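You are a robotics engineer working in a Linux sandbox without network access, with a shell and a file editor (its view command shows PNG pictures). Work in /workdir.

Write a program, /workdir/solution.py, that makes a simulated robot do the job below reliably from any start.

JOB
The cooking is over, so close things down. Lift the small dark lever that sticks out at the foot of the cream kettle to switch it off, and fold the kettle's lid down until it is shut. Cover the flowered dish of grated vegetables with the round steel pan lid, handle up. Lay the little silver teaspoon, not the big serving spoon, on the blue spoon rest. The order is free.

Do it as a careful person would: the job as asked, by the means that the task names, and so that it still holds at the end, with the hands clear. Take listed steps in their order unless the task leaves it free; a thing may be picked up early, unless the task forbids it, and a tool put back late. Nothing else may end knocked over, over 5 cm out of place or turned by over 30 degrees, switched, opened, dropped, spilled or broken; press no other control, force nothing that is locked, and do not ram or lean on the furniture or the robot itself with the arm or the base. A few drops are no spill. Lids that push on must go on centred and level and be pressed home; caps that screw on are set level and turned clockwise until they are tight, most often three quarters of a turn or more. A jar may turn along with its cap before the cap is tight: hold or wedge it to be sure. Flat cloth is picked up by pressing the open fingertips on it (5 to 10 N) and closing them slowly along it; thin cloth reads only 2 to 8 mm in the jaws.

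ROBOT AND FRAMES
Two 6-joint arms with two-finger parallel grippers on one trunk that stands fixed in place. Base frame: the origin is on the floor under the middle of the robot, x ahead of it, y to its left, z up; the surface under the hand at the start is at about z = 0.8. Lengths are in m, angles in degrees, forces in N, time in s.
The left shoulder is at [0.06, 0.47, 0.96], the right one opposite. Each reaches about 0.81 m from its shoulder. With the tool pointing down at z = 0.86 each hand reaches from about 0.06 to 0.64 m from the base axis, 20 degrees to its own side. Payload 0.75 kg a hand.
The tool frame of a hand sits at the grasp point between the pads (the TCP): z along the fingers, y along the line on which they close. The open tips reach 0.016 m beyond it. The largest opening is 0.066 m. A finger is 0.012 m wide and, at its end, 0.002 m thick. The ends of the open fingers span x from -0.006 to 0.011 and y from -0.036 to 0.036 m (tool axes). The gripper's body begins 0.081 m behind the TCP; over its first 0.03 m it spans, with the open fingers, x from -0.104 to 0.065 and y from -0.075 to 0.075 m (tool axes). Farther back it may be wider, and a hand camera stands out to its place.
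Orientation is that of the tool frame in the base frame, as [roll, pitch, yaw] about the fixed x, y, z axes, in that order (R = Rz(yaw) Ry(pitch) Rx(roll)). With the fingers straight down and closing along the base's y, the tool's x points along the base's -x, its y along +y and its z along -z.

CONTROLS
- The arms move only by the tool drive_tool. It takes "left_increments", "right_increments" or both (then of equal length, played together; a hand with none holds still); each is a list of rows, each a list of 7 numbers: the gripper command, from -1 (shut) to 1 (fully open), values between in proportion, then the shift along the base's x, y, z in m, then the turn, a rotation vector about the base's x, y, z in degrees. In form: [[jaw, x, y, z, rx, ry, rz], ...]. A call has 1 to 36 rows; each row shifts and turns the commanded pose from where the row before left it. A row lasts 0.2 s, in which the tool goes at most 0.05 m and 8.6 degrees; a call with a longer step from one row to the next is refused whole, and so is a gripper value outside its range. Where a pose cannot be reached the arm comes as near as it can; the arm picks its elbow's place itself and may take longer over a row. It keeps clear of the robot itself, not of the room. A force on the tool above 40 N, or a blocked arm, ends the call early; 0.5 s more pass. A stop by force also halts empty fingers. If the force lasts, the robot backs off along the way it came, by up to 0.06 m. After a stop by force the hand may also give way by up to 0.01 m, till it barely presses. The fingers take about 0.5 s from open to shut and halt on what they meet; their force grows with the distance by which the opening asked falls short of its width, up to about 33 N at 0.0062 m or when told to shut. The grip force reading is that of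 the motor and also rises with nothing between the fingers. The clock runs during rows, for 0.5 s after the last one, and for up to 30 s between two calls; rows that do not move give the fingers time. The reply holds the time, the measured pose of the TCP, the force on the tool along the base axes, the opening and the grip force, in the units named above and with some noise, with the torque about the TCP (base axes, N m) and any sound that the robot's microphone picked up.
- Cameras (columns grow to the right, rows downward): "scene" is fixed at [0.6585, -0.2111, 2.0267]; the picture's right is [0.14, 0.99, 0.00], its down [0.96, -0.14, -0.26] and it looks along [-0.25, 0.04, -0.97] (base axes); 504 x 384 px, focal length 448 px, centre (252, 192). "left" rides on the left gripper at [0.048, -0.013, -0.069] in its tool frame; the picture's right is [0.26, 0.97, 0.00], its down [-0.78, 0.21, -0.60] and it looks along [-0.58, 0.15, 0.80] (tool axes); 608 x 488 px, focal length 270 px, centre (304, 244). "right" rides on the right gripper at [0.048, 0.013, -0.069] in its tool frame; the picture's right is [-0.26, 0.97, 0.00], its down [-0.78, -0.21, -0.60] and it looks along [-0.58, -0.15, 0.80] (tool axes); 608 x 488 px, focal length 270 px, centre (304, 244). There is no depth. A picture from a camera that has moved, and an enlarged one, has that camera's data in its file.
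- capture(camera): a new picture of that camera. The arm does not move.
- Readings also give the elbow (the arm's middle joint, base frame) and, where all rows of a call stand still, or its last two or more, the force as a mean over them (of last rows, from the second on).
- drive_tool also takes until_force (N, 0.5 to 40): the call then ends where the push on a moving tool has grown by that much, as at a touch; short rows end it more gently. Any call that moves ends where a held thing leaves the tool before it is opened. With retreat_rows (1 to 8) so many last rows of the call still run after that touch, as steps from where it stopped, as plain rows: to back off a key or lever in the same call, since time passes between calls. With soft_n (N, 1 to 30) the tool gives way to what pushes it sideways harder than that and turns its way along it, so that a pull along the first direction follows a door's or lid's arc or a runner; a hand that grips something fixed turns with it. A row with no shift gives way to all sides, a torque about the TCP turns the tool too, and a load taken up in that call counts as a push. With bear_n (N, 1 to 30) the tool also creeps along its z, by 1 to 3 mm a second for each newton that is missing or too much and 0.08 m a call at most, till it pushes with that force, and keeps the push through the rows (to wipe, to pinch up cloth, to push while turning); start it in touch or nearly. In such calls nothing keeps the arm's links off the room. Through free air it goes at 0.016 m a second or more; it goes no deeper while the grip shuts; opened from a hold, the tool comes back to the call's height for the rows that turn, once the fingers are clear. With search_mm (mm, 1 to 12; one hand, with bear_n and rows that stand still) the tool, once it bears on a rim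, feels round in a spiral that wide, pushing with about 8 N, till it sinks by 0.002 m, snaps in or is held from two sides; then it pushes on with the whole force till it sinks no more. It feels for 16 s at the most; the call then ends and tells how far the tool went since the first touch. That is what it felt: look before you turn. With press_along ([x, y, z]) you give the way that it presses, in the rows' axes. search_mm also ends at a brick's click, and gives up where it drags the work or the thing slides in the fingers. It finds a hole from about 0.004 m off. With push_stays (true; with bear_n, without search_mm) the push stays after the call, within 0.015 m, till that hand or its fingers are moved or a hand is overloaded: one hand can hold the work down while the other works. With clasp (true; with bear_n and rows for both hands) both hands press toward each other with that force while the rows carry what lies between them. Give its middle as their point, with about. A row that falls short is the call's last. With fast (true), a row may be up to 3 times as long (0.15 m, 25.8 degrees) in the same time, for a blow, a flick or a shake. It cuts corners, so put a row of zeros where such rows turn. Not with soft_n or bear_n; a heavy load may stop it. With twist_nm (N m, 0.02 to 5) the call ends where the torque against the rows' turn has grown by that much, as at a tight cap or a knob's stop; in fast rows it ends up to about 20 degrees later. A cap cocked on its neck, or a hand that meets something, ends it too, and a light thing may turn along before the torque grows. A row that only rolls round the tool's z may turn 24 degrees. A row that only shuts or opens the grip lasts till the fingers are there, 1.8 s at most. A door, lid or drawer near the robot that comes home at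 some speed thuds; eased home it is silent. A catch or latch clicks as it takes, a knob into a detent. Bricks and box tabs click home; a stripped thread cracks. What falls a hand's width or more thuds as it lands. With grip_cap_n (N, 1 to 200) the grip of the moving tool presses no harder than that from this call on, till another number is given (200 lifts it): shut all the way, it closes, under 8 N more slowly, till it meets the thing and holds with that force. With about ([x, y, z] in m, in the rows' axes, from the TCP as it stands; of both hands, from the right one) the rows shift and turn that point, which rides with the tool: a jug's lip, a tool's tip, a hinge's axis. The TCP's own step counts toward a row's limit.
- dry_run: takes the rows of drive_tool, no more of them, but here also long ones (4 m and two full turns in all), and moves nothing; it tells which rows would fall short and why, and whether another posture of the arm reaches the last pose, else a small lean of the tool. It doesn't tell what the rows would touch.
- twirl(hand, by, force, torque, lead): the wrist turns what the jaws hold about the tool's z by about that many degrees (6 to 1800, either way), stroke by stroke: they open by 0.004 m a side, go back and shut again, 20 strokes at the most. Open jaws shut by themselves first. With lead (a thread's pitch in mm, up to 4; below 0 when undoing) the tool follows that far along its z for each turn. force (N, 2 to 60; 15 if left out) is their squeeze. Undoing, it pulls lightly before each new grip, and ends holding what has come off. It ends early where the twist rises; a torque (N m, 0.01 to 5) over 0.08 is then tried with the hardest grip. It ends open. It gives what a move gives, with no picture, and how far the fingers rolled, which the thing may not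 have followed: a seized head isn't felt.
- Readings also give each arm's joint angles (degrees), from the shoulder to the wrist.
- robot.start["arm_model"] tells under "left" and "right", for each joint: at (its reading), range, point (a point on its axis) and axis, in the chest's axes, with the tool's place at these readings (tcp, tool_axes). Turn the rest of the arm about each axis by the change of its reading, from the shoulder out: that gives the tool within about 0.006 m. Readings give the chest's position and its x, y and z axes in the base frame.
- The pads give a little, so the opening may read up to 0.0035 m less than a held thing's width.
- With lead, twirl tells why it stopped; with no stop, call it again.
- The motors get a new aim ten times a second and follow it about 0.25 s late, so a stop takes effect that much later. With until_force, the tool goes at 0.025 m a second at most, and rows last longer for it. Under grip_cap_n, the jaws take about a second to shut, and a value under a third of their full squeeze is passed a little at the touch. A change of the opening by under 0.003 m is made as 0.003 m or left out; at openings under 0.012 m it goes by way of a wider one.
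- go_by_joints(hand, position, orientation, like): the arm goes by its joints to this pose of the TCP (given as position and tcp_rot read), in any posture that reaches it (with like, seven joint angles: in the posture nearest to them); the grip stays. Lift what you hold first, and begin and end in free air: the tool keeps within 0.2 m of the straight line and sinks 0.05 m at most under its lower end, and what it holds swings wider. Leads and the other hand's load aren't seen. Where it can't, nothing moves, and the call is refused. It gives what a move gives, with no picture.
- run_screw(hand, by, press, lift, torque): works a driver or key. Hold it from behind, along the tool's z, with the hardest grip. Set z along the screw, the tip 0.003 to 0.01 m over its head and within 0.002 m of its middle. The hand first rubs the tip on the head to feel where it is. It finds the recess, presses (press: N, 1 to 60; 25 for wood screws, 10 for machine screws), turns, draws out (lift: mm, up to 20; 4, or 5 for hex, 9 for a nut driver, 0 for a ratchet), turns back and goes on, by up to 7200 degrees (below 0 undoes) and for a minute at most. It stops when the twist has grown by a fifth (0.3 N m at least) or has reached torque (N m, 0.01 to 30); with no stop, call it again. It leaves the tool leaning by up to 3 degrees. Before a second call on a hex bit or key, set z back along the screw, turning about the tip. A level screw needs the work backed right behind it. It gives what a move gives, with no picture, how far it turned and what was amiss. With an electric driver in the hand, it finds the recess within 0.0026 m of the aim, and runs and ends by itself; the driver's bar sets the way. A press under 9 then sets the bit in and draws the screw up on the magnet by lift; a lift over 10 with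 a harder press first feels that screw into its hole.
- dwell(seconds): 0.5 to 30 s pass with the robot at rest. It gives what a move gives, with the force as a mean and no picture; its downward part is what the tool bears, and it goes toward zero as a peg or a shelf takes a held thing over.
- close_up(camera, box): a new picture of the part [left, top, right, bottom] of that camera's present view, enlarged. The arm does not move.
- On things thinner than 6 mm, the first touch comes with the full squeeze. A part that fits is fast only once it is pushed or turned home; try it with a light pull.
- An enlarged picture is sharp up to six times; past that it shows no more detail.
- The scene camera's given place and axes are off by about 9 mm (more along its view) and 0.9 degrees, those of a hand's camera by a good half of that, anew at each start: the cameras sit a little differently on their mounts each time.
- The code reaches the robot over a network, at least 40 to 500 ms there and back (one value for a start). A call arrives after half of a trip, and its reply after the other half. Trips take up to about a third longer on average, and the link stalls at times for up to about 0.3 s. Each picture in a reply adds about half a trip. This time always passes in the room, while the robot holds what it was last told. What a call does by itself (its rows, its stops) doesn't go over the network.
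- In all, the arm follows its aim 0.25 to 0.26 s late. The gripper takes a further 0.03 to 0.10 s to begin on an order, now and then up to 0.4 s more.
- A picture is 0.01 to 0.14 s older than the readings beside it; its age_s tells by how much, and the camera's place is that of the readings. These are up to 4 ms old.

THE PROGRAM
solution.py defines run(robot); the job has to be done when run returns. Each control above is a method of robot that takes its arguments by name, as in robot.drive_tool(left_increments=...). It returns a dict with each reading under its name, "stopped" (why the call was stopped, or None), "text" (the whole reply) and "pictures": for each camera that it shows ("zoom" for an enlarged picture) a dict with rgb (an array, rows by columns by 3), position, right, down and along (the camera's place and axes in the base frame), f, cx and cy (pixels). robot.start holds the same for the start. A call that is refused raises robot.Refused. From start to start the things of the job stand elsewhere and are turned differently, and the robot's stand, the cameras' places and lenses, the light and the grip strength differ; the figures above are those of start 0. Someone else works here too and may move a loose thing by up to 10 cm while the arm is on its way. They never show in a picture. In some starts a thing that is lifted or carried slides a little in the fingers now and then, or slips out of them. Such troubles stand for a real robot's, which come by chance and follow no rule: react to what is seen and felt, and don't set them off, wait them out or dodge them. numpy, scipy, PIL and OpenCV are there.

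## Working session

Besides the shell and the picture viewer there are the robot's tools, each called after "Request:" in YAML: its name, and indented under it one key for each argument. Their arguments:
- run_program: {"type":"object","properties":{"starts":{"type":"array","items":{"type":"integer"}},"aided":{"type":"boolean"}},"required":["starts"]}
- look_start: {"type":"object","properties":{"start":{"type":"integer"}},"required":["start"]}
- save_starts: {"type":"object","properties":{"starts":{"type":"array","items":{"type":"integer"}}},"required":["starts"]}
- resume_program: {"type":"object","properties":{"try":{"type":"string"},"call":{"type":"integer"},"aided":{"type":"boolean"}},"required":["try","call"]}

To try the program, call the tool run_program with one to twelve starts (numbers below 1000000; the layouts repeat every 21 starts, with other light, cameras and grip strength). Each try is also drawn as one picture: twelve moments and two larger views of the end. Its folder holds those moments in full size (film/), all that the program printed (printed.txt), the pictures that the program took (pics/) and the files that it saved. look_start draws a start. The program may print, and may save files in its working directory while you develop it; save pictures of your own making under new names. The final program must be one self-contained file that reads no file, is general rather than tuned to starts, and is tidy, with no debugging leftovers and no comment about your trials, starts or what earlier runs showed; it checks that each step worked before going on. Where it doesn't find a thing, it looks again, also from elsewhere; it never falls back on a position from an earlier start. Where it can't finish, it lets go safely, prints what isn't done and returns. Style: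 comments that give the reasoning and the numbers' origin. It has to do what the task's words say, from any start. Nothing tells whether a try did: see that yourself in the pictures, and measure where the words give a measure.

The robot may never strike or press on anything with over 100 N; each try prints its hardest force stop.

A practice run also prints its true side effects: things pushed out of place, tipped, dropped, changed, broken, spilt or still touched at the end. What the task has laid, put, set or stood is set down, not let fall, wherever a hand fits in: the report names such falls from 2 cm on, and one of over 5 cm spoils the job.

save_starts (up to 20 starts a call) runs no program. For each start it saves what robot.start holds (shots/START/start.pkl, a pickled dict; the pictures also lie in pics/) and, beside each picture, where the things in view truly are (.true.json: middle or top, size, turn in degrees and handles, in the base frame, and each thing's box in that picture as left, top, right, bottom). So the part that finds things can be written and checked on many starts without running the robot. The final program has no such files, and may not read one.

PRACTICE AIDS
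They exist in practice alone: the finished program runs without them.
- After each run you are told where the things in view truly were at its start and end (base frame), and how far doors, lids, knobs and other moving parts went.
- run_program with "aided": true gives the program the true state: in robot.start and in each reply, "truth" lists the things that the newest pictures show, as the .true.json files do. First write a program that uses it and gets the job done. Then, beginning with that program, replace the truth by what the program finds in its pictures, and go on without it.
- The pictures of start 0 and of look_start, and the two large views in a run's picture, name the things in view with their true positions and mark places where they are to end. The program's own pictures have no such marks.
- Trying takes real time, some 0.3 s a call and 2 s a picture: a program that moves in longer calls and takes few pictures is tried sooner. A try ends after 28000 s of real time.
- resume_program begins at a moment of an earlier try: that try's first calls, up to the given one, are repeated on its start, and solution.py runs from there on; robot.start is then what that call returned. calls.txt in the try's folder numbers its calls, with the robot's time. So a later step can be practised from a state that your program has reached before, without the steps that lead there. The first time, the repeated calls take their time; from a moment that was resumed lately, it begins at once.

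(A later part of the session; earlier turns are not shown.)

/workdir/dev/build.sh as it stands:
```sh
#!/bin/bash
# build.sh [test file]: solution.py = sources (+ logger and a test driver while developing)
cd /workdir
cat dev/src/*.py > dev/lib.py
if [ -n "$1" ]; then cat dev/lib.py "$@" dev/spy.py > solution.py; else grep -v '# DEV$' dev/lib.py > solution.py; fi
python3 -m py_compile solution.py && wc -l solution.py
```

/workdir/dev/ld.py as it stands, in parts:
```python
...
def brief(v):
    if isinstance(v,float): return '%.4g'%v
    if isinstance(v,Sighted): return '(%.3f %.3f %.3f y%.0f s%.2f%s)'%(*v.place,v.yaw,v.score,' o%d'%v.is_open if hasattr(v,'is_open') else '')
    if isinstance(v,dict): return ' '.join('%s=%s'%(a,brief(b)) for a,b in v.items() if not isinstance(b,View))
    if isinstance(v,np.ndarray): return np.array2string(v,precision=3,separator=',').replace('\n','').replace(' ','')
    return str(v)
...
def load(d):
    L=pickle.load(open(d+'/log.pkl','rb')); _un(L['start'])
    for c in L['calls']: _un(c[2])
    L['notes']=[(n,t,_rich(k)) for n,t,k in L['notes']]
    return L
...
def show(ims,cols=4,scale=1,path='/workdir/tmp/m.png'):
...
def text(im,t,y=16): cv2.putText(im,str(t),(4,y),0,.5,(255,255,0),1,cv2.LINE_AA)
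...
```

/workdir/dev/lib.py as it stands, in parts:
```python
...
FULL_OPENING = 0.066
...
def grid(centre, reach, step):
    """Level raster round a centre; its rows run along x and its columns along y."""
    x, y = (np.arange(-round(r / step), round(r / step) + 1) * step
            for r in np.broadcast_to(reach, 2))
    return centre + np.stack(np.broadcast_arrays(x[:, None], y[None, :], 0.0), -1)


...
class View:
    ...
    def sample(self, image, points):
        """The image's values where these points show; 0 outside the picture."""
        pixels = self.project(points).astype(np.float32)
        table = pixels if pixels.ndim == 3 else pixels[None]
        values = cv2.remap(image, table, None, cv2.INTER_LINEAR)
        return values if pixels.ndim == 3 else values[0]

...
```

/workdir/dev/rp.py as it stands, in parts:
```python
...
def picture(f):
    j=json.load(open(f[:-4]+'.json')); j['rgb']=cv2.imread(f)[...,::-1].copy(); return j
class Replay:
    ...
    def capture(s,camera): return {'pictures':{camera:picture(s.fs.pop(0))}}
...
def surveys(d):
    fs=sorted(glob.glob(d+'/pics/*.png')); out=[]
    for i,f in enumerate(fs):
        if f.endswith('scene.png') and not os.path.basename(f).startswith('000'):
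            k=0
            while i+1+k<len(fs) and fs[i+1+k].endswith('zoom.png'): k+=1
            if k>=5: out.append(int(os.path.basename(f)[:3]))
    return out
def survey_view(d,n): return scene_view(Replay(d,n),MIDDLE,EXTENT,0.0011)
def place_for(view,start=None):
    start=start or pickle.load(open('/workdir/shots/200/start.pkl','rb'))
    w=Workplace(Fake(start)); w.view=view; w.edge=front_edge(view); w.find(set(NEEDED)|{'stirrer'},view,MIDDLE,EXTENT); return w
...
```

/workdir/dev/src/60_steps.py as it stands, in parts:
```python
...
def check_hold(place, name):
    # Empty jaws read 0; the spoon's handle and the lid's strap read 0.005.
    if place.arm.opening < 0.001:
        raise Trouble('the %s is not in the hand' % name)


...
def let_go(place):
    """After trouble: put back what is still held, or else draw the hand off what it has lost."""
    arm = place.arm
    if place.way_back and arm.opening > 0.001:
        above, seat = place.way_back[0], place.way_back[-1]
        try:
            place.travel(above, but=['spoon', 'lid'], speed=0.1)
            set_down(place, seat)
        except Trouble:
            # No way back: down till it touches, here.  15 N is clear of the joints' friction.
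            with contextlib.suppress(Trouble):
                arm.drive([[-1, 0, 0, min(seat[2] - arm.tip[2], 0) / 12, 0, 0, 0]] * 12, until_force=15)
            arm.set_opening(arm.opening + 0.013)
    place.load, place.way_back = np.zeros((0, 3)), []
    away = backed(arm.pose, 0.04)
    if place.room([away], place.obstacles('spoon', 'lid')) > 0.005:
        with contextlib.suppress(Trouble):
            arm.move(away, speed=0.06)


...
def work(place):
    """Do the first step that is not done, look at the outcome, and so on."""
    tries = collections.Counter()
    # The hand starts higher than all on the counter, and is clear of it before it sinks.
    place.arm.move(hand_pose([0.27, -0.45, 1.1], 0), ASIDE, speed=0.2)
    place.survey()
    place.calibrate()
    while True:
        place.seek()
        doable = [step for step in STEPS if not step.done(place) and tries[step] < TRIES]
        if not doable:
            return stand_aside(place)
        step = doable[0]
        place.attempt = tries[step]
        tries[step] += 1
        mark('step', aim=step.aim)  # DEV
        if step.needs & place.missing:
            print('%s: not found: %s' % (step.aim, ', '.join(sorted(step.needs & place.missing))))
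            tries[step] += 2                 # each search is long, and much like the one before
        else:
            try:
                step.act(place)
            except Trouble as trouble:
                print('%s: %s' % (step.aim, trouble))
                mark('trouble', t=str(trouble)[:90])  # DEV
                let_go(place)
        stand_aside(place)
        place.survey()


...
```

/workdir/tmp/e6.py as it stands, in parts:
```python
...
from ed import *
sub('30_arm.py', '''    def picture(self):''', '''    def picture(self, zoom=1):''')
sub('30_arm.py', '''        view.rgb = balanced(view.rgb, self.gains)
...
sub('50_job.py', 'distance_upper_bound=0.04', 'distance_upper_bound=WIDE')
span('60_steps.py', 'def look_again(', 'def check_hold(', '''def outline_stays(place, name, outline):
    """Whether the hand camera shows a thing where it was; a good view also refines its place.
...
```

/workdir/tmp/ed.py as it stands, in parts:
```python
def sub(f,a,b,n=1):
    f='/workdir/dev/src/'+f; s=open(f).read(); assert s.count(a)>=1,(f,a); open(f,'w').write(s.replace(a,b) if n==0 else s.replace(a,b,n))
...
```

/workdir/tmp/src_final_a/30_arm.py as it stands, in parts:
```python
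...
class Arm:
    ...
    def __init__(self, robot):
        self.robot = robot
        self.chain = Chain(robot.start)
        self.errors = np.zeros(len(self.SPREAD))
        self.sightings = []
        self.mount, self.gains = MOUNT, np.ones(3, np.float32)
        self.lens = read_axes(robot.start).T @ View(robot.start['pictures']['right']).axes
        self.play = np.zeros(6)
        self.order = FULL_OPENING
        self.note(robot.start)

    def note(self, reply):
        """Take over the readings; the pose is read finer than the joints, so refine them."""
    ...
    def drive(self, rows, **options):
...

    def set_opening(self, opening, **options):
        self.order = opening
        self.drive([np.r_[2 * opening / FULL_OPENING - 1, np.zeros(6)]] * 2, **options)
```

View /workdir/tmp/m.png

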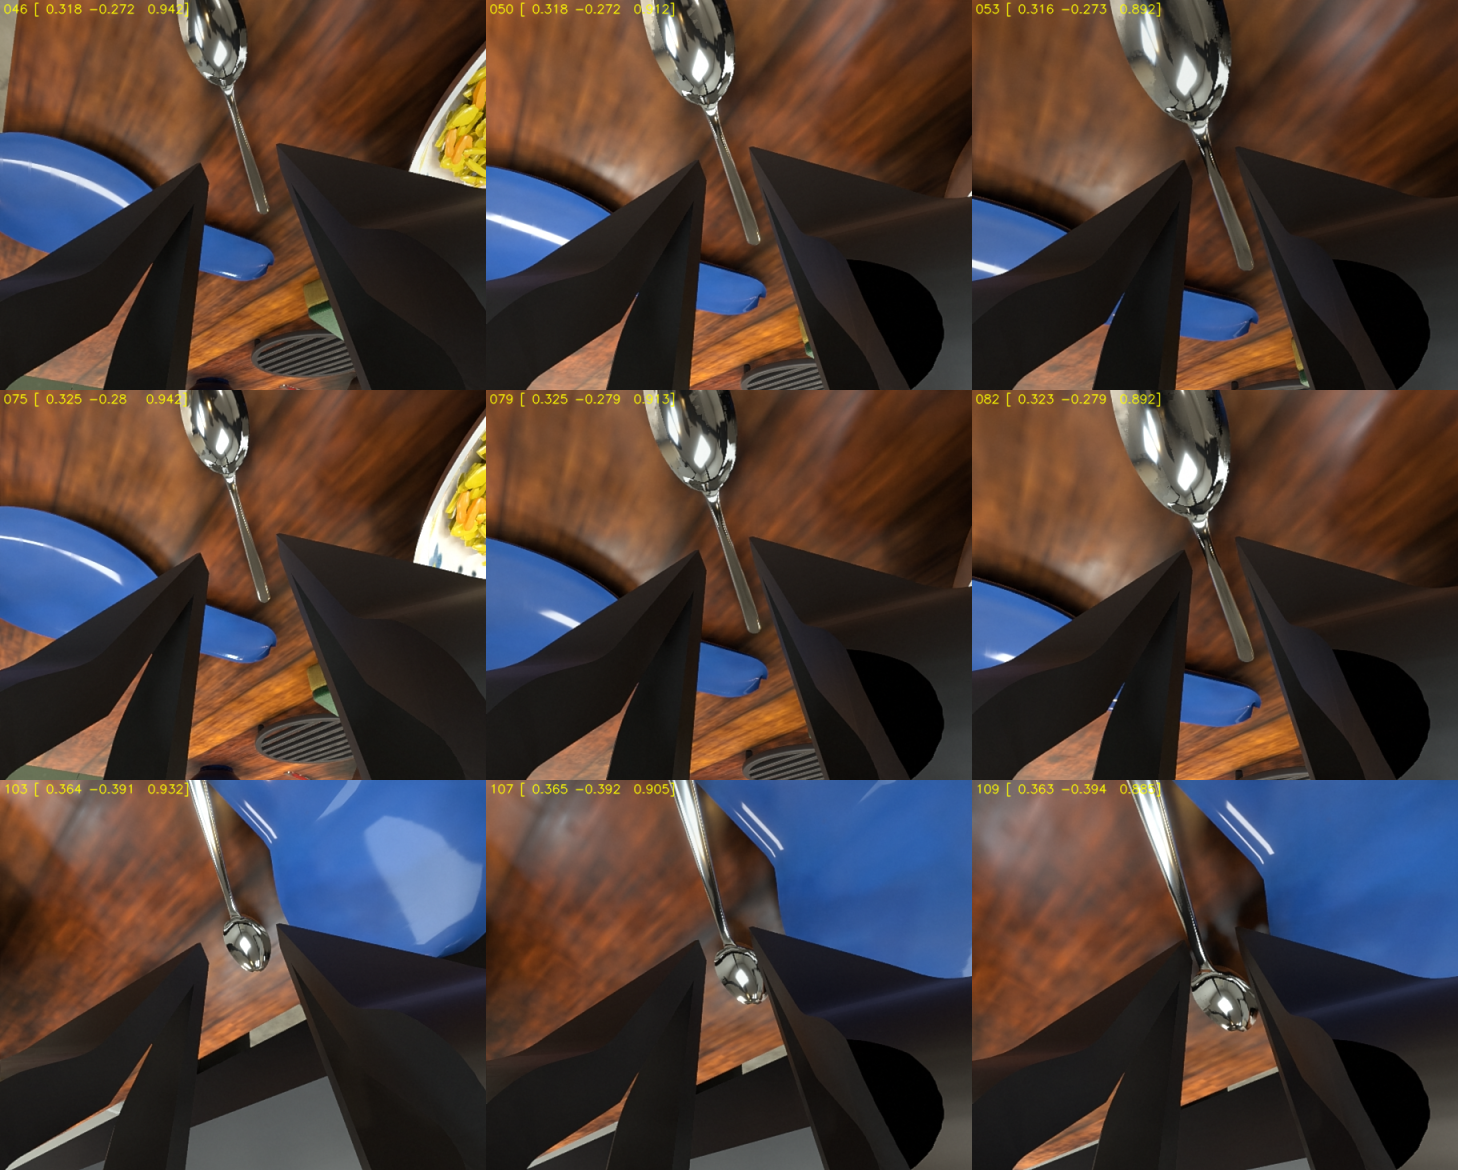

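```bash
cd /workdir; cat > tmp/v2.py <<'E'
import sys; sys.path.insert(0,'/workdir/dev')
from rp import *
d='runs/033_start1018'
ims=[]
for n in surveys(d)[:5]:
    v=survey_view(d,n); w=place_for(v)
    print(n,{k:brief(t) for k,t in w.things.items()},w.edge)
    g=grid(np.array([0.33,-0.36,0.805]),(0.13,0.13),0.0005)
    im=np.dstack([v.sample(v.rgb[...,c],g) for c in range(3)]).astype(np.uint8).copy()
    text(im,n); ims.append(im)
p=picture(d+'/pics/109_right.png'); ims.append(cv2.resize(p['rgb'][0:330,150:480],(520,520)))
show(ims,3,1)
E
python3 tmp/v2.py; ls runs/033_start1018/film
```

```text
2 {'kettle': '(0.432 0.031 0.800 y92 s0.76 o1)', 'dish': '(0.455 -0.203 0.800 y0 s0.99)', 'stirrer': '(0.619 -0.102 0.800 y64 s0.84)', 'lid': '(0.656 -0.183 0.800 y43 s0.54)', 'rest': '(0.327 -0.416 0.800 y190 s0.75)', 'spoon': '(0.274 -0.247 0.800 y143 s0.65)'} 0.22300000000000003
31 {'kettle': '(0.432 0.031 0.800 y92 s0.77 o1)', 'dish': '(0.455 -0.203 0.800 y0 s0.99)', 'stirrer': '(0.622 -0.098 0.800 y63 s0.86)', 'lid': '(0.656 -0.183 0.800 y43 s0.54)', 'rest': '(0.327 -0.416 0.800 y190 s0.75)', 'spoon': '(0.337 -0.312 0.800 y144 s0.68)'} 0.22300000000000003
60 {'kettle': '(0.432 0.030 0.800 y91 s0.79 o1)', 'dish': '(0.455 -0.203 0.800 y0 s0.99)', 'stirrer': '(0.621 -0.100 0.800 y64 s0.85)', 'lid': '(0.656 -0.183 0.800 y43 s0.54)', 'rest': '(0.327 -0.416 0.800 y190 s0.75)', 'spoon': '(0.345 -0.319 0.800 y143 s0.69)'} 0.22300000000000003
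89 {'kettle': '(0.432 0.031 0.800 y92 s0.80 o1)', 'dish': '(0.455 -0.203 0.800 y0 s0.99)', 'stirrer': '(0.620 -0.102 0.800 y64 s0.84)', 'lid': '(0.656 -0.183 0.800 y43 s0.54)', 'rest': '(0.327 -0.416 0.800 y190 s0.73)', 'spoon': '(0.344 -0.369 0.800 y155 s0.71)'} 0.22300000000000003
116 {'kettle': '(0.432 0.030 0.800 y91 s0.77 o1)', 'dish': '(0.455 -0.203 0.800 y0 s0.99)', 'stirrer': '(0.622 -0.098 0.800 y63 s0.86)', 'lid': '(0.656 -0.183 0.800 y43 s0.54)', 'rest': '(0.327 -0.416 0.800 y190 s0.75)'} 0.22300000000000003
00_0s.png
01_51s.png
02_86s.png
03_113s.png
04_170s.png
05_231s.png
06_308s.png
07_417s.png
08_566s.png
09_633s.png
10_683s.png
11_761s.png
```

View /workdir/tmp/m.png

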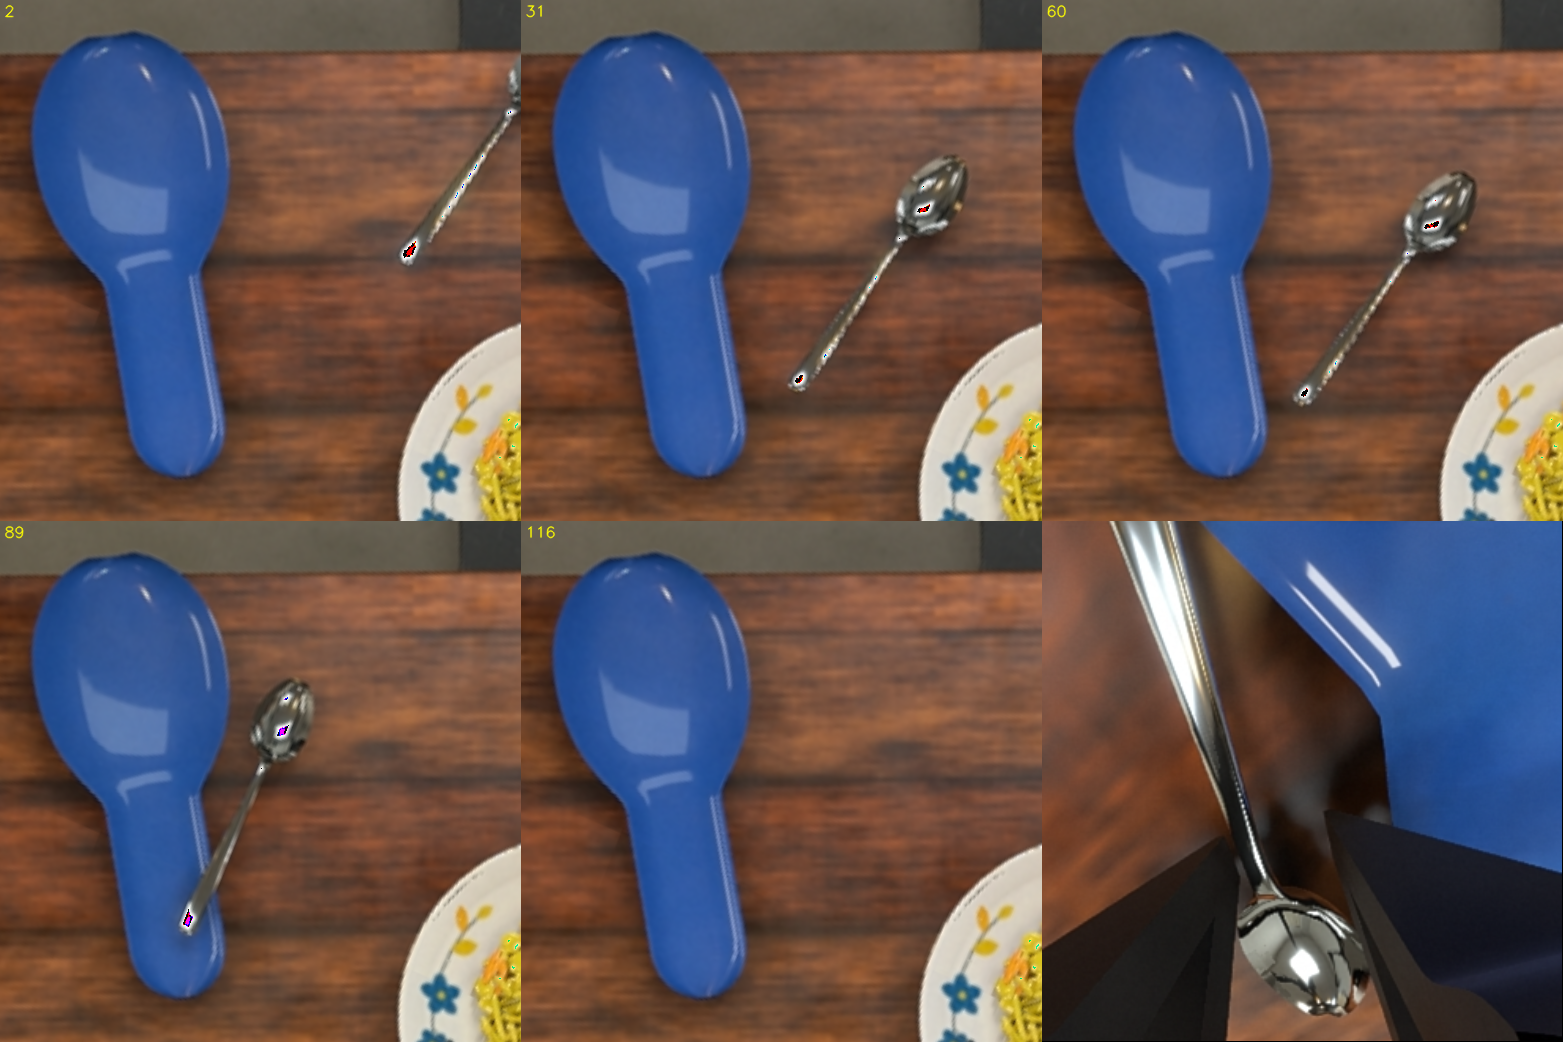

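```bash
cd /workdir; cat > solution.py <<'E'
def run(robot):
    def say(t, r):
        print(t, r['right_position'], r['right_tcp_rot'], 'w', r['right_width'], 'f', r['right_finger_force'], r['right_contact_force'], r['stopped'], r.get('heard'))
    say('start', robot.start)
    r = robot.drive_tool(right_increments=[[-1,0,0,0,0,0,0]]*2); say('shut', r)
    robot.capture(camera='right')
    for k in range(4):
        r = robot.drive_tool(right_increments=[[-1,0,0,0.012,0,0,0]]); say('up', r)
        robot.capture(camera='right')
E
```

```text
(no output)
```

Request:
resume_program:
  try: "033_start1018"
  call: 93

```text
start 1018: the program ran to its end; ended at 163 s after 10 calls; force stops 0; side effects: teaspoon is still touched; picture: runs/034_start1018/film.png
truly, at the start (base frame, m): kettle switch middle [0.344, -0.025, 0.829], turned to 14.0 degrees (shut 0.0, open 14.0); kettle lid middle [0.441, -0.023, 1.072], turned to 81.7 degrees (shut 0.0, open 82.0); steel pan lid middle [0.66, -0.182, 0.817], turned -90.0 degrees; flowered bowl middle [0.46, -0.2, 0.825], turned -90.0 degrees; teaspoon middle [0.281, -0.242, 0.807], turned 142.0 degrees; spoon rest middle [0.335, -0.409, 0.814], turned -171.0 degrees; place mat middle [0.362, 0.555, 0.803], turned -90.0 degrees; kettle middle [0.44, -0.002, 0.914], turned -90.0 degrees
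truly, at the end (base frame, m): kettle switch middle [0.344, -0.025, 0.829], turned to 14.0 degrees (shut 0.0, open 14.0); kettle lid middle [0.441, -0.023, 1.072], turned to 81.7 degrees (shut 0.0, open 82.0); steel pan lid middle [0.66, -0.182, 0.817], turned -90.0 degrees; flowered bowl middle [0.46, -0.2, 0.825], turned -90.0 degrees; teaspoon middle [0.337, -0.369, 0.857], turned 156.0 degrees; spoon rest middle [0.335, -0.409, 0.814], turned -171.0 degrees; sponge middle [0.55, -0.38, 0.816]; trivet middle [0.635, -0.51, 0.809], turned -90.0 degrees; place mat middle [0.362, 0.555, 0.803], turned -90.0 degrees; kettle middle [0.44, -0.002, 0.914], turned -90.0 degrees; kettle base middle [0.44, 0.03, 0.811], turned -90.0 degrees
truly, parts that move: kettle switch turns from 0 (shut) to 14 (open) degrees: 14 at the start, 14 to 14 on the way, 14 at the end; kettle lid turns from 0 (shut) to 82 (open) degrees: 81.7 at the start, 81.7 to 81.7 on the way, 81.7 at the end; small plate knob turns from 0 (shut) to -250 (open) degrees: -0 at the start, -0 to -0 on the way, -0 at the end
start [0.327, -0.3534, 0.8201] [-177.3, 3.5, -30.4] w 0.0199 f 0.1 [1.9, 0.9, 6.8] None None
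shut [0.3266, -0.3537, 0.8192] [-177.4, 3.6, -30.4] w 0.0006 f 32.6 [-2.9, 0.3, 4.1] None None
up [0.3203, -0.3559, 0.8213] [-178.9, 4.8, -30.4] w 0.0006 f 33.1 [-0.7, -0.6, -11.2] None None
up [0.3204, -0.3556, 0.8331] [-178.8, 4.8, -30.3] w 0.0006 f 32.7 [-0.7, 0.3, -10.5] None None
up [0.3211, -0.3556, 0.8449] [-178.8, 4.8, -30.3] w 0.0006 f 33.1 [0.0, 0.1, -10.2] None None
up [0.322, -0.3555, 0.8567] [-178.8, 4.8, -30.4] w 0.0006 f 33.1 [-1.0, -0.6, -9.9] None None
```

```bash
cd /workdir; cp tmp/final_b.py solution.py; cat > tmp/v3.py <<'E'
import sys; sys.path.insert(0,'/workdir/dev')
from rp import *
import glob
ims=[]
im=picture('runs/033_start1018/pics/116_scene.png')['rgb']; ims.append(cv2.resize(im[100:300,0:200],(488,488),interpolation=cv2.INTER_CUBIC))
for f in sorted(glob.glob('runs/034_start1018/pics/*right.png'))[-5::2]:
    ims.append(picture(f)['rgb']); print(f)
show(ims,2,1)
E
python3 tmp/v3.py
python3 - <<'E'
import sys; sys.path.insert(0,'/workdir/dev')
from ld import *
import glob,os
ws=[];empty=[]
for d in sorted(glob.glob('/workdir/runs/0[23]*_start*')):
    if not os.path.exists(d+'/log.pkl'): continue
    L=pickle.load(open(d+'/log.pkl','rb'))
    for n,t,k in L['notes']:
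        if t=='grip': ws.append((k['name'],round(k['opening'],4)))
    for c in L['calls']:
        r=c[2]
        if 'right_width' in r and r['right_width']<0.002 and c[0]=='drive_tool': empty.append((r['right_width'],r['right_finger_force']))
import collections
print(sorted(collections.Counter(ws).items()))
print(sorted(collections.Counter(w for w,f in empty).items()))
print(empty[:40])
E
```

```text
runs/034_start1018/pics/115_right.png
runs/034_start1018/pics/119_right.png
runs/034_start1018/pics/123_right.png
[(('lid', 0.005), 10), (('lid', 0.0051), 9), (('lid', 0.0052), 7), (('lid', 0.0053), 10), (('spoon', 0.0), 8), (('spoon', 0.0038), 1), (('spoon', 0.0043), 1), (('spoon', 0.0044), 3), (('spoon', 0.0045), 2), (('spoon', 0.0046), 7), (('spoon', 0.0047), 8), (('spoon', 0.0048), 15), (('spoon', 0.0049), 5), (('spoon', 0.005), 2), (('spoon', 0.0056), 1), (('spoon', 0.0068), 1), (('spoon', 0.007), 3), (('spoon', 0.0073), 2), (('spoon', 0.008), 1), (('spoon', 0.0081), 1), (('spoon', 0.0128), 1), (('spoon', 0.0267), 1), (('spoon', 0.0269), 2), (('spoon', 0.027), 2), (('spoon', 0.0273), 1)]
[(0.0, 67), (0.0017, 6)]
[(0.0, 23.4), (0.0, 23.6), (0.0, 23.5), (0.0, 16.7), (0.0, 16.4), (0.0, 15.9), (0.0, 16.6), (0.0, 16.8), (0.0, 16.9), (0.0, 16.1), (0.0, 16.6), (0.0, 16.2), (0.0, 25.2), (0.0, 25.6), (0.0, 25.8), (0.0, 25.9), (0.0, 25.8), (0.0, 26.4), (0.0, 25.4), (0.0, 25.6), (0.0, 26.2), (0.0, 25.6), (0.0, 25.6), (0.0, 25.4), (0.0, 25.9), (0.0, 19.6), (0.0, 19.8), (0.0, 19.0), (0.0017, 32.6), (0.0017, 32.7), (0.0017, 33.1), (0.0017, 32.7), (0.0017, 33.1), (0.0017, 33.2), (0.0, 17.8), (0.0, 17.8), (0.0, 17.6), (0.0, 18.1), (0.0, 18.2), (0.0, 18.3)]
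```

View /workdir/tmp/m.png

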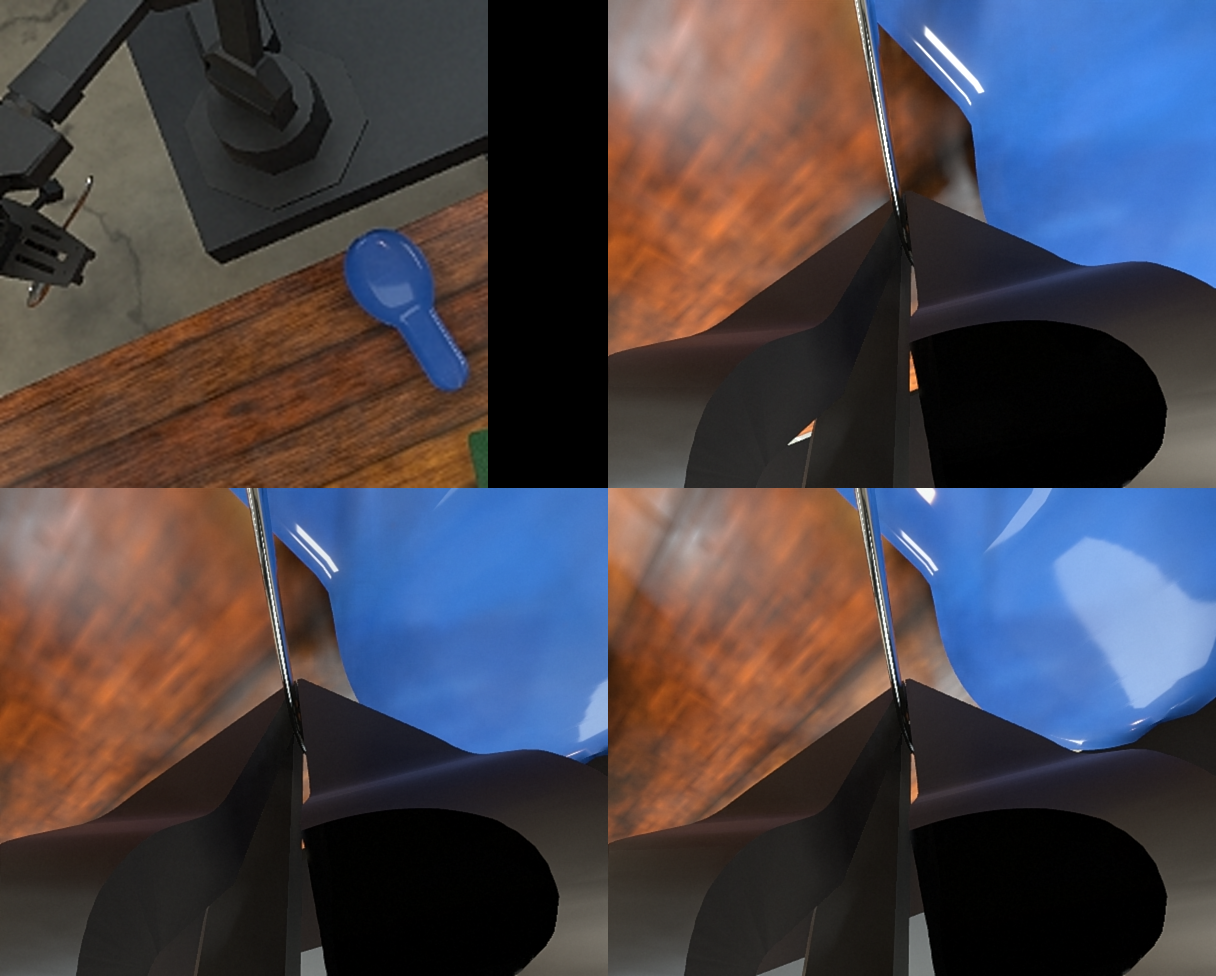

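```bash
cd /workdir; python3 - <<'E'
import sys; sys.path.insert(0,'/workdir/dev')
from ld import *
import glob,os
for d in sorted(glob.glob('/workdir/runs/0[123]*_start*')):
    if not os.path.exists(d+'/log.pkl'): continue
    L=pickle.load(open(d+'/log.pkl','rb'))
    rows=[(i,c[2]['right_width'],c[2]['right_finger_force'],str(c[2]['stopped'])[-20:]) for i,c in enumerate(L['calls']) if c[0]=='drive_tool' and 'right_width' in c[2] and c[2]['right_width']<0.002]
    if rows:
        held=[c[2]['right_finger_force'] for c in L['calls'] if c[0]=='drive_tool' and 0.004<c[2].get('right_width',0)<0.0056 and c[2]['right_finger_force']>10]
        print(os.path.basename(d),'held %.1f'%np.median(held or [0]),[(i,w,f) for i,w,f,s in rows][:9],[(n,k['opening']) for n,t,k in L['notes'] if t=='grip' and k['opening']<0.002])
E
```

```text
010_start4 held 0.0 [(43, 0.0, 14.5), (44, 0.0, 14.3), (45, 0.0, 14.1), (46, 0.0, 14.1), (48, 0.0, 14.4), (51, 0.0, 14.3), (54, 0.0, 13.8), (57, 0.0, 14.2), (60, 0.0, 14.1)] []
011_start7 held 31.0 [(84, 0.0, 24.1)] []
013_start0 held 33.0 [(39, 0.0016, 33.6), (40, 0.0016, 33.1), (42, 0.0016, 33.0), (43, 0.0016, 33.2), (45, 0.0016, 33.2)] [(40, 0.0016)]
013_start10 held 33.1 [(124, 0.0, 26.2), (125, 0.0, 26.1), (126, 0.0, 26.1)] []
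013_start2 held 26.8 [(29, 0.0, 21.0), (30, 0.0, 21.6)] []
013_start9 held 29.0 [(106, 0.0, 22.9), (107, 0.0, 23.2), (108, 0.0, 23.3)] []
014_start15 held 32.7 [(34, 0.0, 26.1), (35, 0.0, 26.5), (36, 0.0, 25.8), (57, 0.0, 25.4), (58, 0.0, 25.5), (59, 0.0, 25.8)] []
014_start16 held 25.0 [(31, 0.0, 17.7), (32, 0.0, 18.7), (33, 0.0, 18.0), (84, 0.0, 18.8), (85, 0.0, 18.7), (86, 0.0, 18.7)] []
014_start17 held 25.0 [(35, 0.0, 19.4), (36, 0.0, 19.7), (37, 0.0, 19.5), (91, 0.0, 18.4), (92, 0.0, 18.2), (93, 0.0, 18.5)] []
014_start2 held 27.1 [(41, 0.0, 21.3), (42, 0.0, 20.4), (43, 0.0, 21.4), (85, 0.0, 21.2), (86, 0.0, 21.3), (87, 0.0, 21.0), (110, 0.0, 19.9), (111, 0.0, 20.1), (112, 0.0, 20.4)] []
014_start20 held 23.1 [(31, 0.0, 18.1), (32, 0.0, 17.6), (33, 0.0, 18.0), (50, 0.0019, 23.3), (51, 0.0019, 22.8), (53, 0.0017, 23.3), (55, 0.0019, 23.6), (94, 0.0, 16.9), (95, 0.0, 17.1)] [(51, 0.0019)]
014_start21 held 32.1 [(30, 0.0, 24.8), (31, 0.0, 24.9), (32, 0.0, 25.0), (55, 0.0, 24.2), (56, 0.0, 24.8), (57, 0.0, 24.5)] []
014_start26 held 22.1 [(33, 0.0, 17.4), (34, 0.0, 17.4), (35, 0.0, 17.5), (46, 0.0, 17.3), (47, 0.0, 17.2), (111, 0.0, 16.9), (112, 0.0, 16.0), (113, 0.0, 16.1)] []
014_start4 held 19.9 [(30, 0.0, 15.9), (31, 0.0, 15.6), (32, 0.0, 15.8), (56, 0.0, 14.6), (57, 0.0, 14.7), (58, 0.0, 13.9)] []
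015_start15 held 33.1 [(42, 0.0, 25.9), (43, 0.0, 26.1), (44, 0.0, 26.0), (66, 0.0, 25.9), (67, 0.0, 25.8), (68, 0.0, 26.3), (87, 0.0, 23.7), (88, 0.0, 23.3), (89, 0.0, 23.7)] []
015_start16 held 25.0 [(31, 0.0, 19.4), (32, 0.0, 19.6), (33, 0.0, 20.1), (56, 0.0, 18.5), (57, 0.0, 18.4), (58, 0.0, 18.9)] []
015_start17 held 25.0 [(30, 0.0, 19.7), (31, 0.0, 19.9), (32, 0.0, 19.6), (80, 0.0, 18.6), (81, 0.0, 18.5), (82, 0.0, 18.4)] []
015_start2 held 27.1 [(45, 0.0, 20.8), (46, 0.0, 20.6), (47, 0.0, 20.3), (70, 0.0, 20.2), (71, 0.0, 20.0), (72, 0.0, 20.3)] []
015_start20 held 23.2 [(32, 0.0, 17.8), (33, 0.0, 18.0), (34, 0.0, 17.6), (56, 0.0, 17.1), (57, 0.0, 16.7), (58, 0.0, 16.8)] []
015_start21 held 32.0 [(31, 0.0, 25.1), (32, 0.0, 24.9), (33, 0.0, 25.2), (41, 0.0, 24.7), (42, 0.0, 24.8), (50, 0.0, 25.1), (51, 0.0, 24.8), (74, 0.0, 24.8), (75, 0.0, 25.1)] []
015_start26 held 22.0 [(36, 0.0, 17.0), (37, 0.0, 17.6), (38, 0.0, 17.1), (64, 0.0, 16.4), (65, 0.0, 16.0), (66, 0.0, 15.8)] []
015_start4 held 19.9 [(32, 0.0, 15.8), (33, 0.0, 16.7), (34, 0.0, 16.3), (42, 0.0, 16.0), (43, 0.0, 15.9), (51, 0.0, 15.8), (52, 0.0, 16.0), (93, 0.0, 14.8), (94, 0.0, 14.4)] []
016_start25 held 29.0 [(34, 0.0, 22.7), (35, 0.0, 22.1), (36, 0.0, 21.9), (91, 0.0, 22.9), (92, 0.0, 21.9), (93, 0.0, 22.1)] []
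016_start4 held 19.9 [(30, 0.0, 16.0), (31, 0.0, 15.6), (32, 0.0, 15.8), (98, 0.0, 15.5), (99, 0.0, 16.2), (100, 0.0, 15.3), (123, 0.0, 14.8), (124, 0.0, 14.9), (125, 0.0, 14.3)] []
016_start46 held 28.1 [(28, 0.0, 21.8), (29, 0.0, 21.4), (30, 0.0, 22.0), (83, 0.0, 20.7), (84, 0.0, 21.0), (85, 0.0, 21.3)] []
017_start11 held 33.1 [(31, 0.0, 25.5), (32, 0.0, 25.9), (33, 0.0, 25.8)] []
017_start17 held 24.7 [(31, 0.0, 19.9), (32, 0.0, 19.9), (33, 0.0, 19.7)] []
017_start26 held 22.0 [(51, 0.0, 17.8), (52, 0.0, 17.6), (53, 0.0, 17.7), (74, 0.0013, 21.9), (75, 0.0013, 22.0), (77, 0.0013, 21.3), (78, 0.0013, 22.0), (79, 0.0013, 22.2), (81, 0.0013, 22.0)] [(75, 0.0013)]
017_start4 held 19.9 [(30, 0.0, 15.9), (31, 0.0, 15.6), (32, 0.0, 15.1)] []
017_start46 held 28.0 [(28, 0.0, 21.6), (29, 0.0, 21.8), (30, 0.0, 22.0)] []
017_start7 held 31.0 [(31, 0.0, 24.5), (32, 0.0, 24.0), (33, 0.0, 24.1), (51, 0.0015, 30.6), (52, 0.0015, 30.9), (54, 0.0015, 30.6), (55, 0.0015, 31.1), (57, 0.0015, 30.4)] [(52, 0.0015)]
018_start25 held 29.0 [(30, 0.0, 23.2), (31, 0.0, 22.7), (32, 0.0, 22.6), (58, 0.0, 22.8), (59, 0.0, 22.7), (60, 0.0, 22.8)] []
018_start28 held 33.1 [(44, 0.0, 25.4), (45, 0.0, 25.1), (46, 0.0, 25.7), (63, 0.0, 25.9), (64, 0.0, 26.0), (65, 0.0, 25.0), (73, 0.0, 25.8), (74, 0.0, 25.6)] []
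018_start38 held 24.9 [(42, 0.0, 19.7), (43, 0.0, 19.4), (44, 0.0, 20.2)] []
018_start46 held 27.9 [(29, 0.0, 21.8), (30, 0.0, 22.0), (31, 0.0, 22.5)] []
018_start47 held 31.1 [(30, 0.0, 24.0), (31, 0.0, 24.3), (32, 0.0, 24.3), (50, 0.0, 27.8), (51, 0.0, 27.6), (52, 0.0, 27.3)] [(51, 0.0)]
018_start67 held 33.2 [(34, 0.0, 26.4), (35, 0.0, 25.6), (36, 0.0, 25.6), (80, 0.0013, 33.2)] []
019_start3 held 0.0 [(32, 0.0, 25.4), (33, 0.0, 25.9), (34, 0.0, 26.4)] []
020_start3 held 33.0 [(133, 0.0, 23.4), (134, 0.0, 23.6), (135, 0.0, 23.5)] []
028_start109 held 21.1 [(28, 0.0, 16.7), (29, 0.0, 16.4), (30, 0.0, 15.9)] []
028_start266 held 21.1 [(29, 0.0, 16.6), (30, 0.0, 16.8), (31, 0.0, 16.9), (71, 0.0, 16.1), (72, 0.0, 16.6), (73, 0.0, 16.2)] []
029_start204 held 33.0 [(46, 0.0, 25.2), (47, 0.0, 25.6), (48, 0.0, 25.8), (154, 0.0, 25.9), (155, 0.0, 25.8), (156, 0.0, 26.4), (167, 0.0, 25.4)] []
031_start205 held 0.0 [(46, 0.0, 25.6), (47, 0.0, 26.2), (48, 0.0, 25.6), (66, 0.0, 25.6), (67, 0.0, 25.4), (68, 0.0, 25.9)] [(47, 0.0), (67, 0.0)]
031_start206 held 26.8 [(135, 0.0, 19.6), (136, 0.0, 19.8), (137, 0.0, 19.0)] []
031_start209 held 0.0 [(55, 0.0017, 32.6), (57, 0.0017, 32.7), (58, 0.0017, 33.1), (59, 0.0017, 32.7), (60, 0.0017, 33.1), (62, 0.0017, 33.2)] []
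031_start211 held 0.0 [(28, 0.0, 17.8), (29, 0.0, 17.8), (30, 0.0, 17.6), (47, 0.0, 18.1), (48, 0.0, 18.2), (49, 0.0, 18.3), (68, 0.0, 18.3), (69, 0.0, 17.6), (70, 0.0, 18.1)] [(29, 0.0), (48, 0.0), (69, 0.0), (90, 0.0), (109, 0.0), (129, 0.0)]
032_start203 held 30.9 [(49, 0.0, 24.3), (50, 0.0, 24.1), (51, 0.0, 24.2), (53, 0.0, 23.9), (55, 0.0, 24.2), (56, 0.0, 23.9), (57, 0.0, 24.0)] []
032_start205 held 33.1 [(50, 0.0, 25.6), (51, 0.0, 25.8), (52, 0.0, 25.8), (53, 0.0, 25.1), (55, 0.0, 26.2), (57, 0.0, 25.5), (58, 0.0, 25.6), (59, 0.0, 26.2)] []
032_start212 held 30.0 [(49, 0.0, 22.7), (50, 0.0, 22.9), (51, 0.0, 22.8), (53, 0.0, 23.3), (55, 0.0, 22.5), (56, 0.0, 23.1)] []
```

```bash
cd /workdir; cat tmp/ed.py; cat > tmp/e40.py <<'E'
from ed import *
sub('30_arm.py','''        self.order = FULL_OPENING
        self.note(robot.start)
''','''        self.order = FULL_OPENING
        self.empty_force = None
        self.note(robot.start)
''')
sub('30_arm.py','''    def set_opening(self, opening, **options):
        self.order = opening
        self.drive([np.r_[2 * opening / FULL_OPENING - 1, np.zeros(6)]] * 2, **options)
''','''    # -- gripping

    def set_opening(self, opening):
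        self.order = opening
        self.drive([np.r_[2 * opening / FULL_OPENING - 1, np.zeros(6)]] * 2)

    def gauge_grip(self):
        """Shut the empty jaws once, to know what their motor reads with nothing between them."""
        self.set_opening(0.0)
        self.empty_force = self.reply['right_finger_force']
        self.set_opening(FULL_OPENING)

    @property
    def holds(self):
        """Whether the shut jaws have something between them.

        The spoon's handle and the lid's strap read 0.005 m.  A spoon that has rolled onto its
        edge may sink into the pads and read none; it still adds to the force, which is steady
        to 0.5 N.
        """
        return self.opening > 0.0003 or self.reply['right_finger_force'] > self.empty_force + 1.5
''')
sub('60_steps.py','''    # Empty jaws read 0; the spoon's handle and the lid's strap read 0.005.
    if place.arm.opening < 0.001:
''','''    if not place.arm.holds:
''')
sub('60_steps.py','''    if place.way_back and arm.opening > 0.001:
''','''    if place.way_back and arm.holds:
''')
sub('60_steps.py','''until_force=15)
            arm.set_opening(arm.opening + 0.013)
    place.load, place.way_back = np.zeros((0, 3)), []
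''','''until_force=15)
    if arm.order == 0:
        # Even jaws that seem empty are opened here, low over the counter, and not later over the floor.
        arm.set_opening(arm.opening + 0.013)
    place.load, place.way_back = np.zeros((0, 3)), []
''')
sub('60_steps.py','''    tries = collections.Counter()
''','''    tries = collections.Counter()
    place.arm.gauge_grip()
''')
E
cd tmp && python3 e40.py; cd ..; grep -n "set_opening(.*," dev/src/*.py | grep -v "max(" ; cat dev/t_drop.py; cat dev/t_0.py
```

```text
def sub(f,a,b,n=1):
    f='/workdir/dev/src/'+f; s=open(f).read(); assert s.count(a)>=1,(f,a); open(f,'w').write(s.replace(a,b) if n==0 else s.replace(a,b,n))
def span(f,a,b,new):
    f='/workdir/dev/src/'+f; s=open(f).read(); i=s.index(a); j=s.index(b,i) if b else len(s); open(f,'w').write(s[:i]+new+s[j:])
dev/src/30_arm.py:279:    def set_opening(self, opening):

STEPS = (STEPS[0],)
TRIES = 4
_travel = Workplace.travel
_dropped = set()
def _drop_travel(self, goal, but=(), **k):
    name = but[0] if but and len(self.load) else None
    if name and name not in _dropped:
        _dropped.add(name)
        rng = np.random.default_rng(int(1e4 * abs(self.things['lid'].place[0])) + len(name))
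        rows = between([self.arm.pose] + self.way(self.arm.pose, goal, self.obstacles(*but)), 0.02)
        left = rng.uniform(0.02, 0.15) if name == 'lid' else rng.uniform(0.04, 0.08)
        j = int(np.argmin(np.abs(np.linalg.norm((rows - goal)[:, :2], axis=1) - left)))
        self.arm.move(*rows[:j + 1][::-1][::6][::-1], speed=0.1)
        self.arm.set_opening(0.02); self.arm.set_opening(0.0)
        raise Trouble('dropped on purpose %.3f short' % left)
    _travel(self, goal, but, **k)
Workplace.travel = _drop_travel
```

```bash
cd /workdir; dev/build.sh dev/t_drop.py; python3 -c "import solution"; cat tmp/r3.py
```

```text
2109 solution.py
import sys; sys.path.insert(0,'dev')
from ld import *
for d in runs(int(sys.argv[1])):
    L=load(d); print(d)
    k0=([i for i,x in enumerate(L['notes']) if x[1]=='down']+[0])[0]
    for n,t,k in L['notes'][k0:]:
        if t in('survey','seek'): print(' ',n,t,brief(k['things']['spoon']) if 'spoon' not in k['missing'] else '-')
        if t=='pick': print('     pick %.2f'%k['score'],brief(k['d'][:2]),end='')
        if t=='plan': print(' ',n,t,brief(k['grip']),k.get('draw',''))
        if t in('slide','grip','trouble','drawn'): print(' ',n,t,brief(k))
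```

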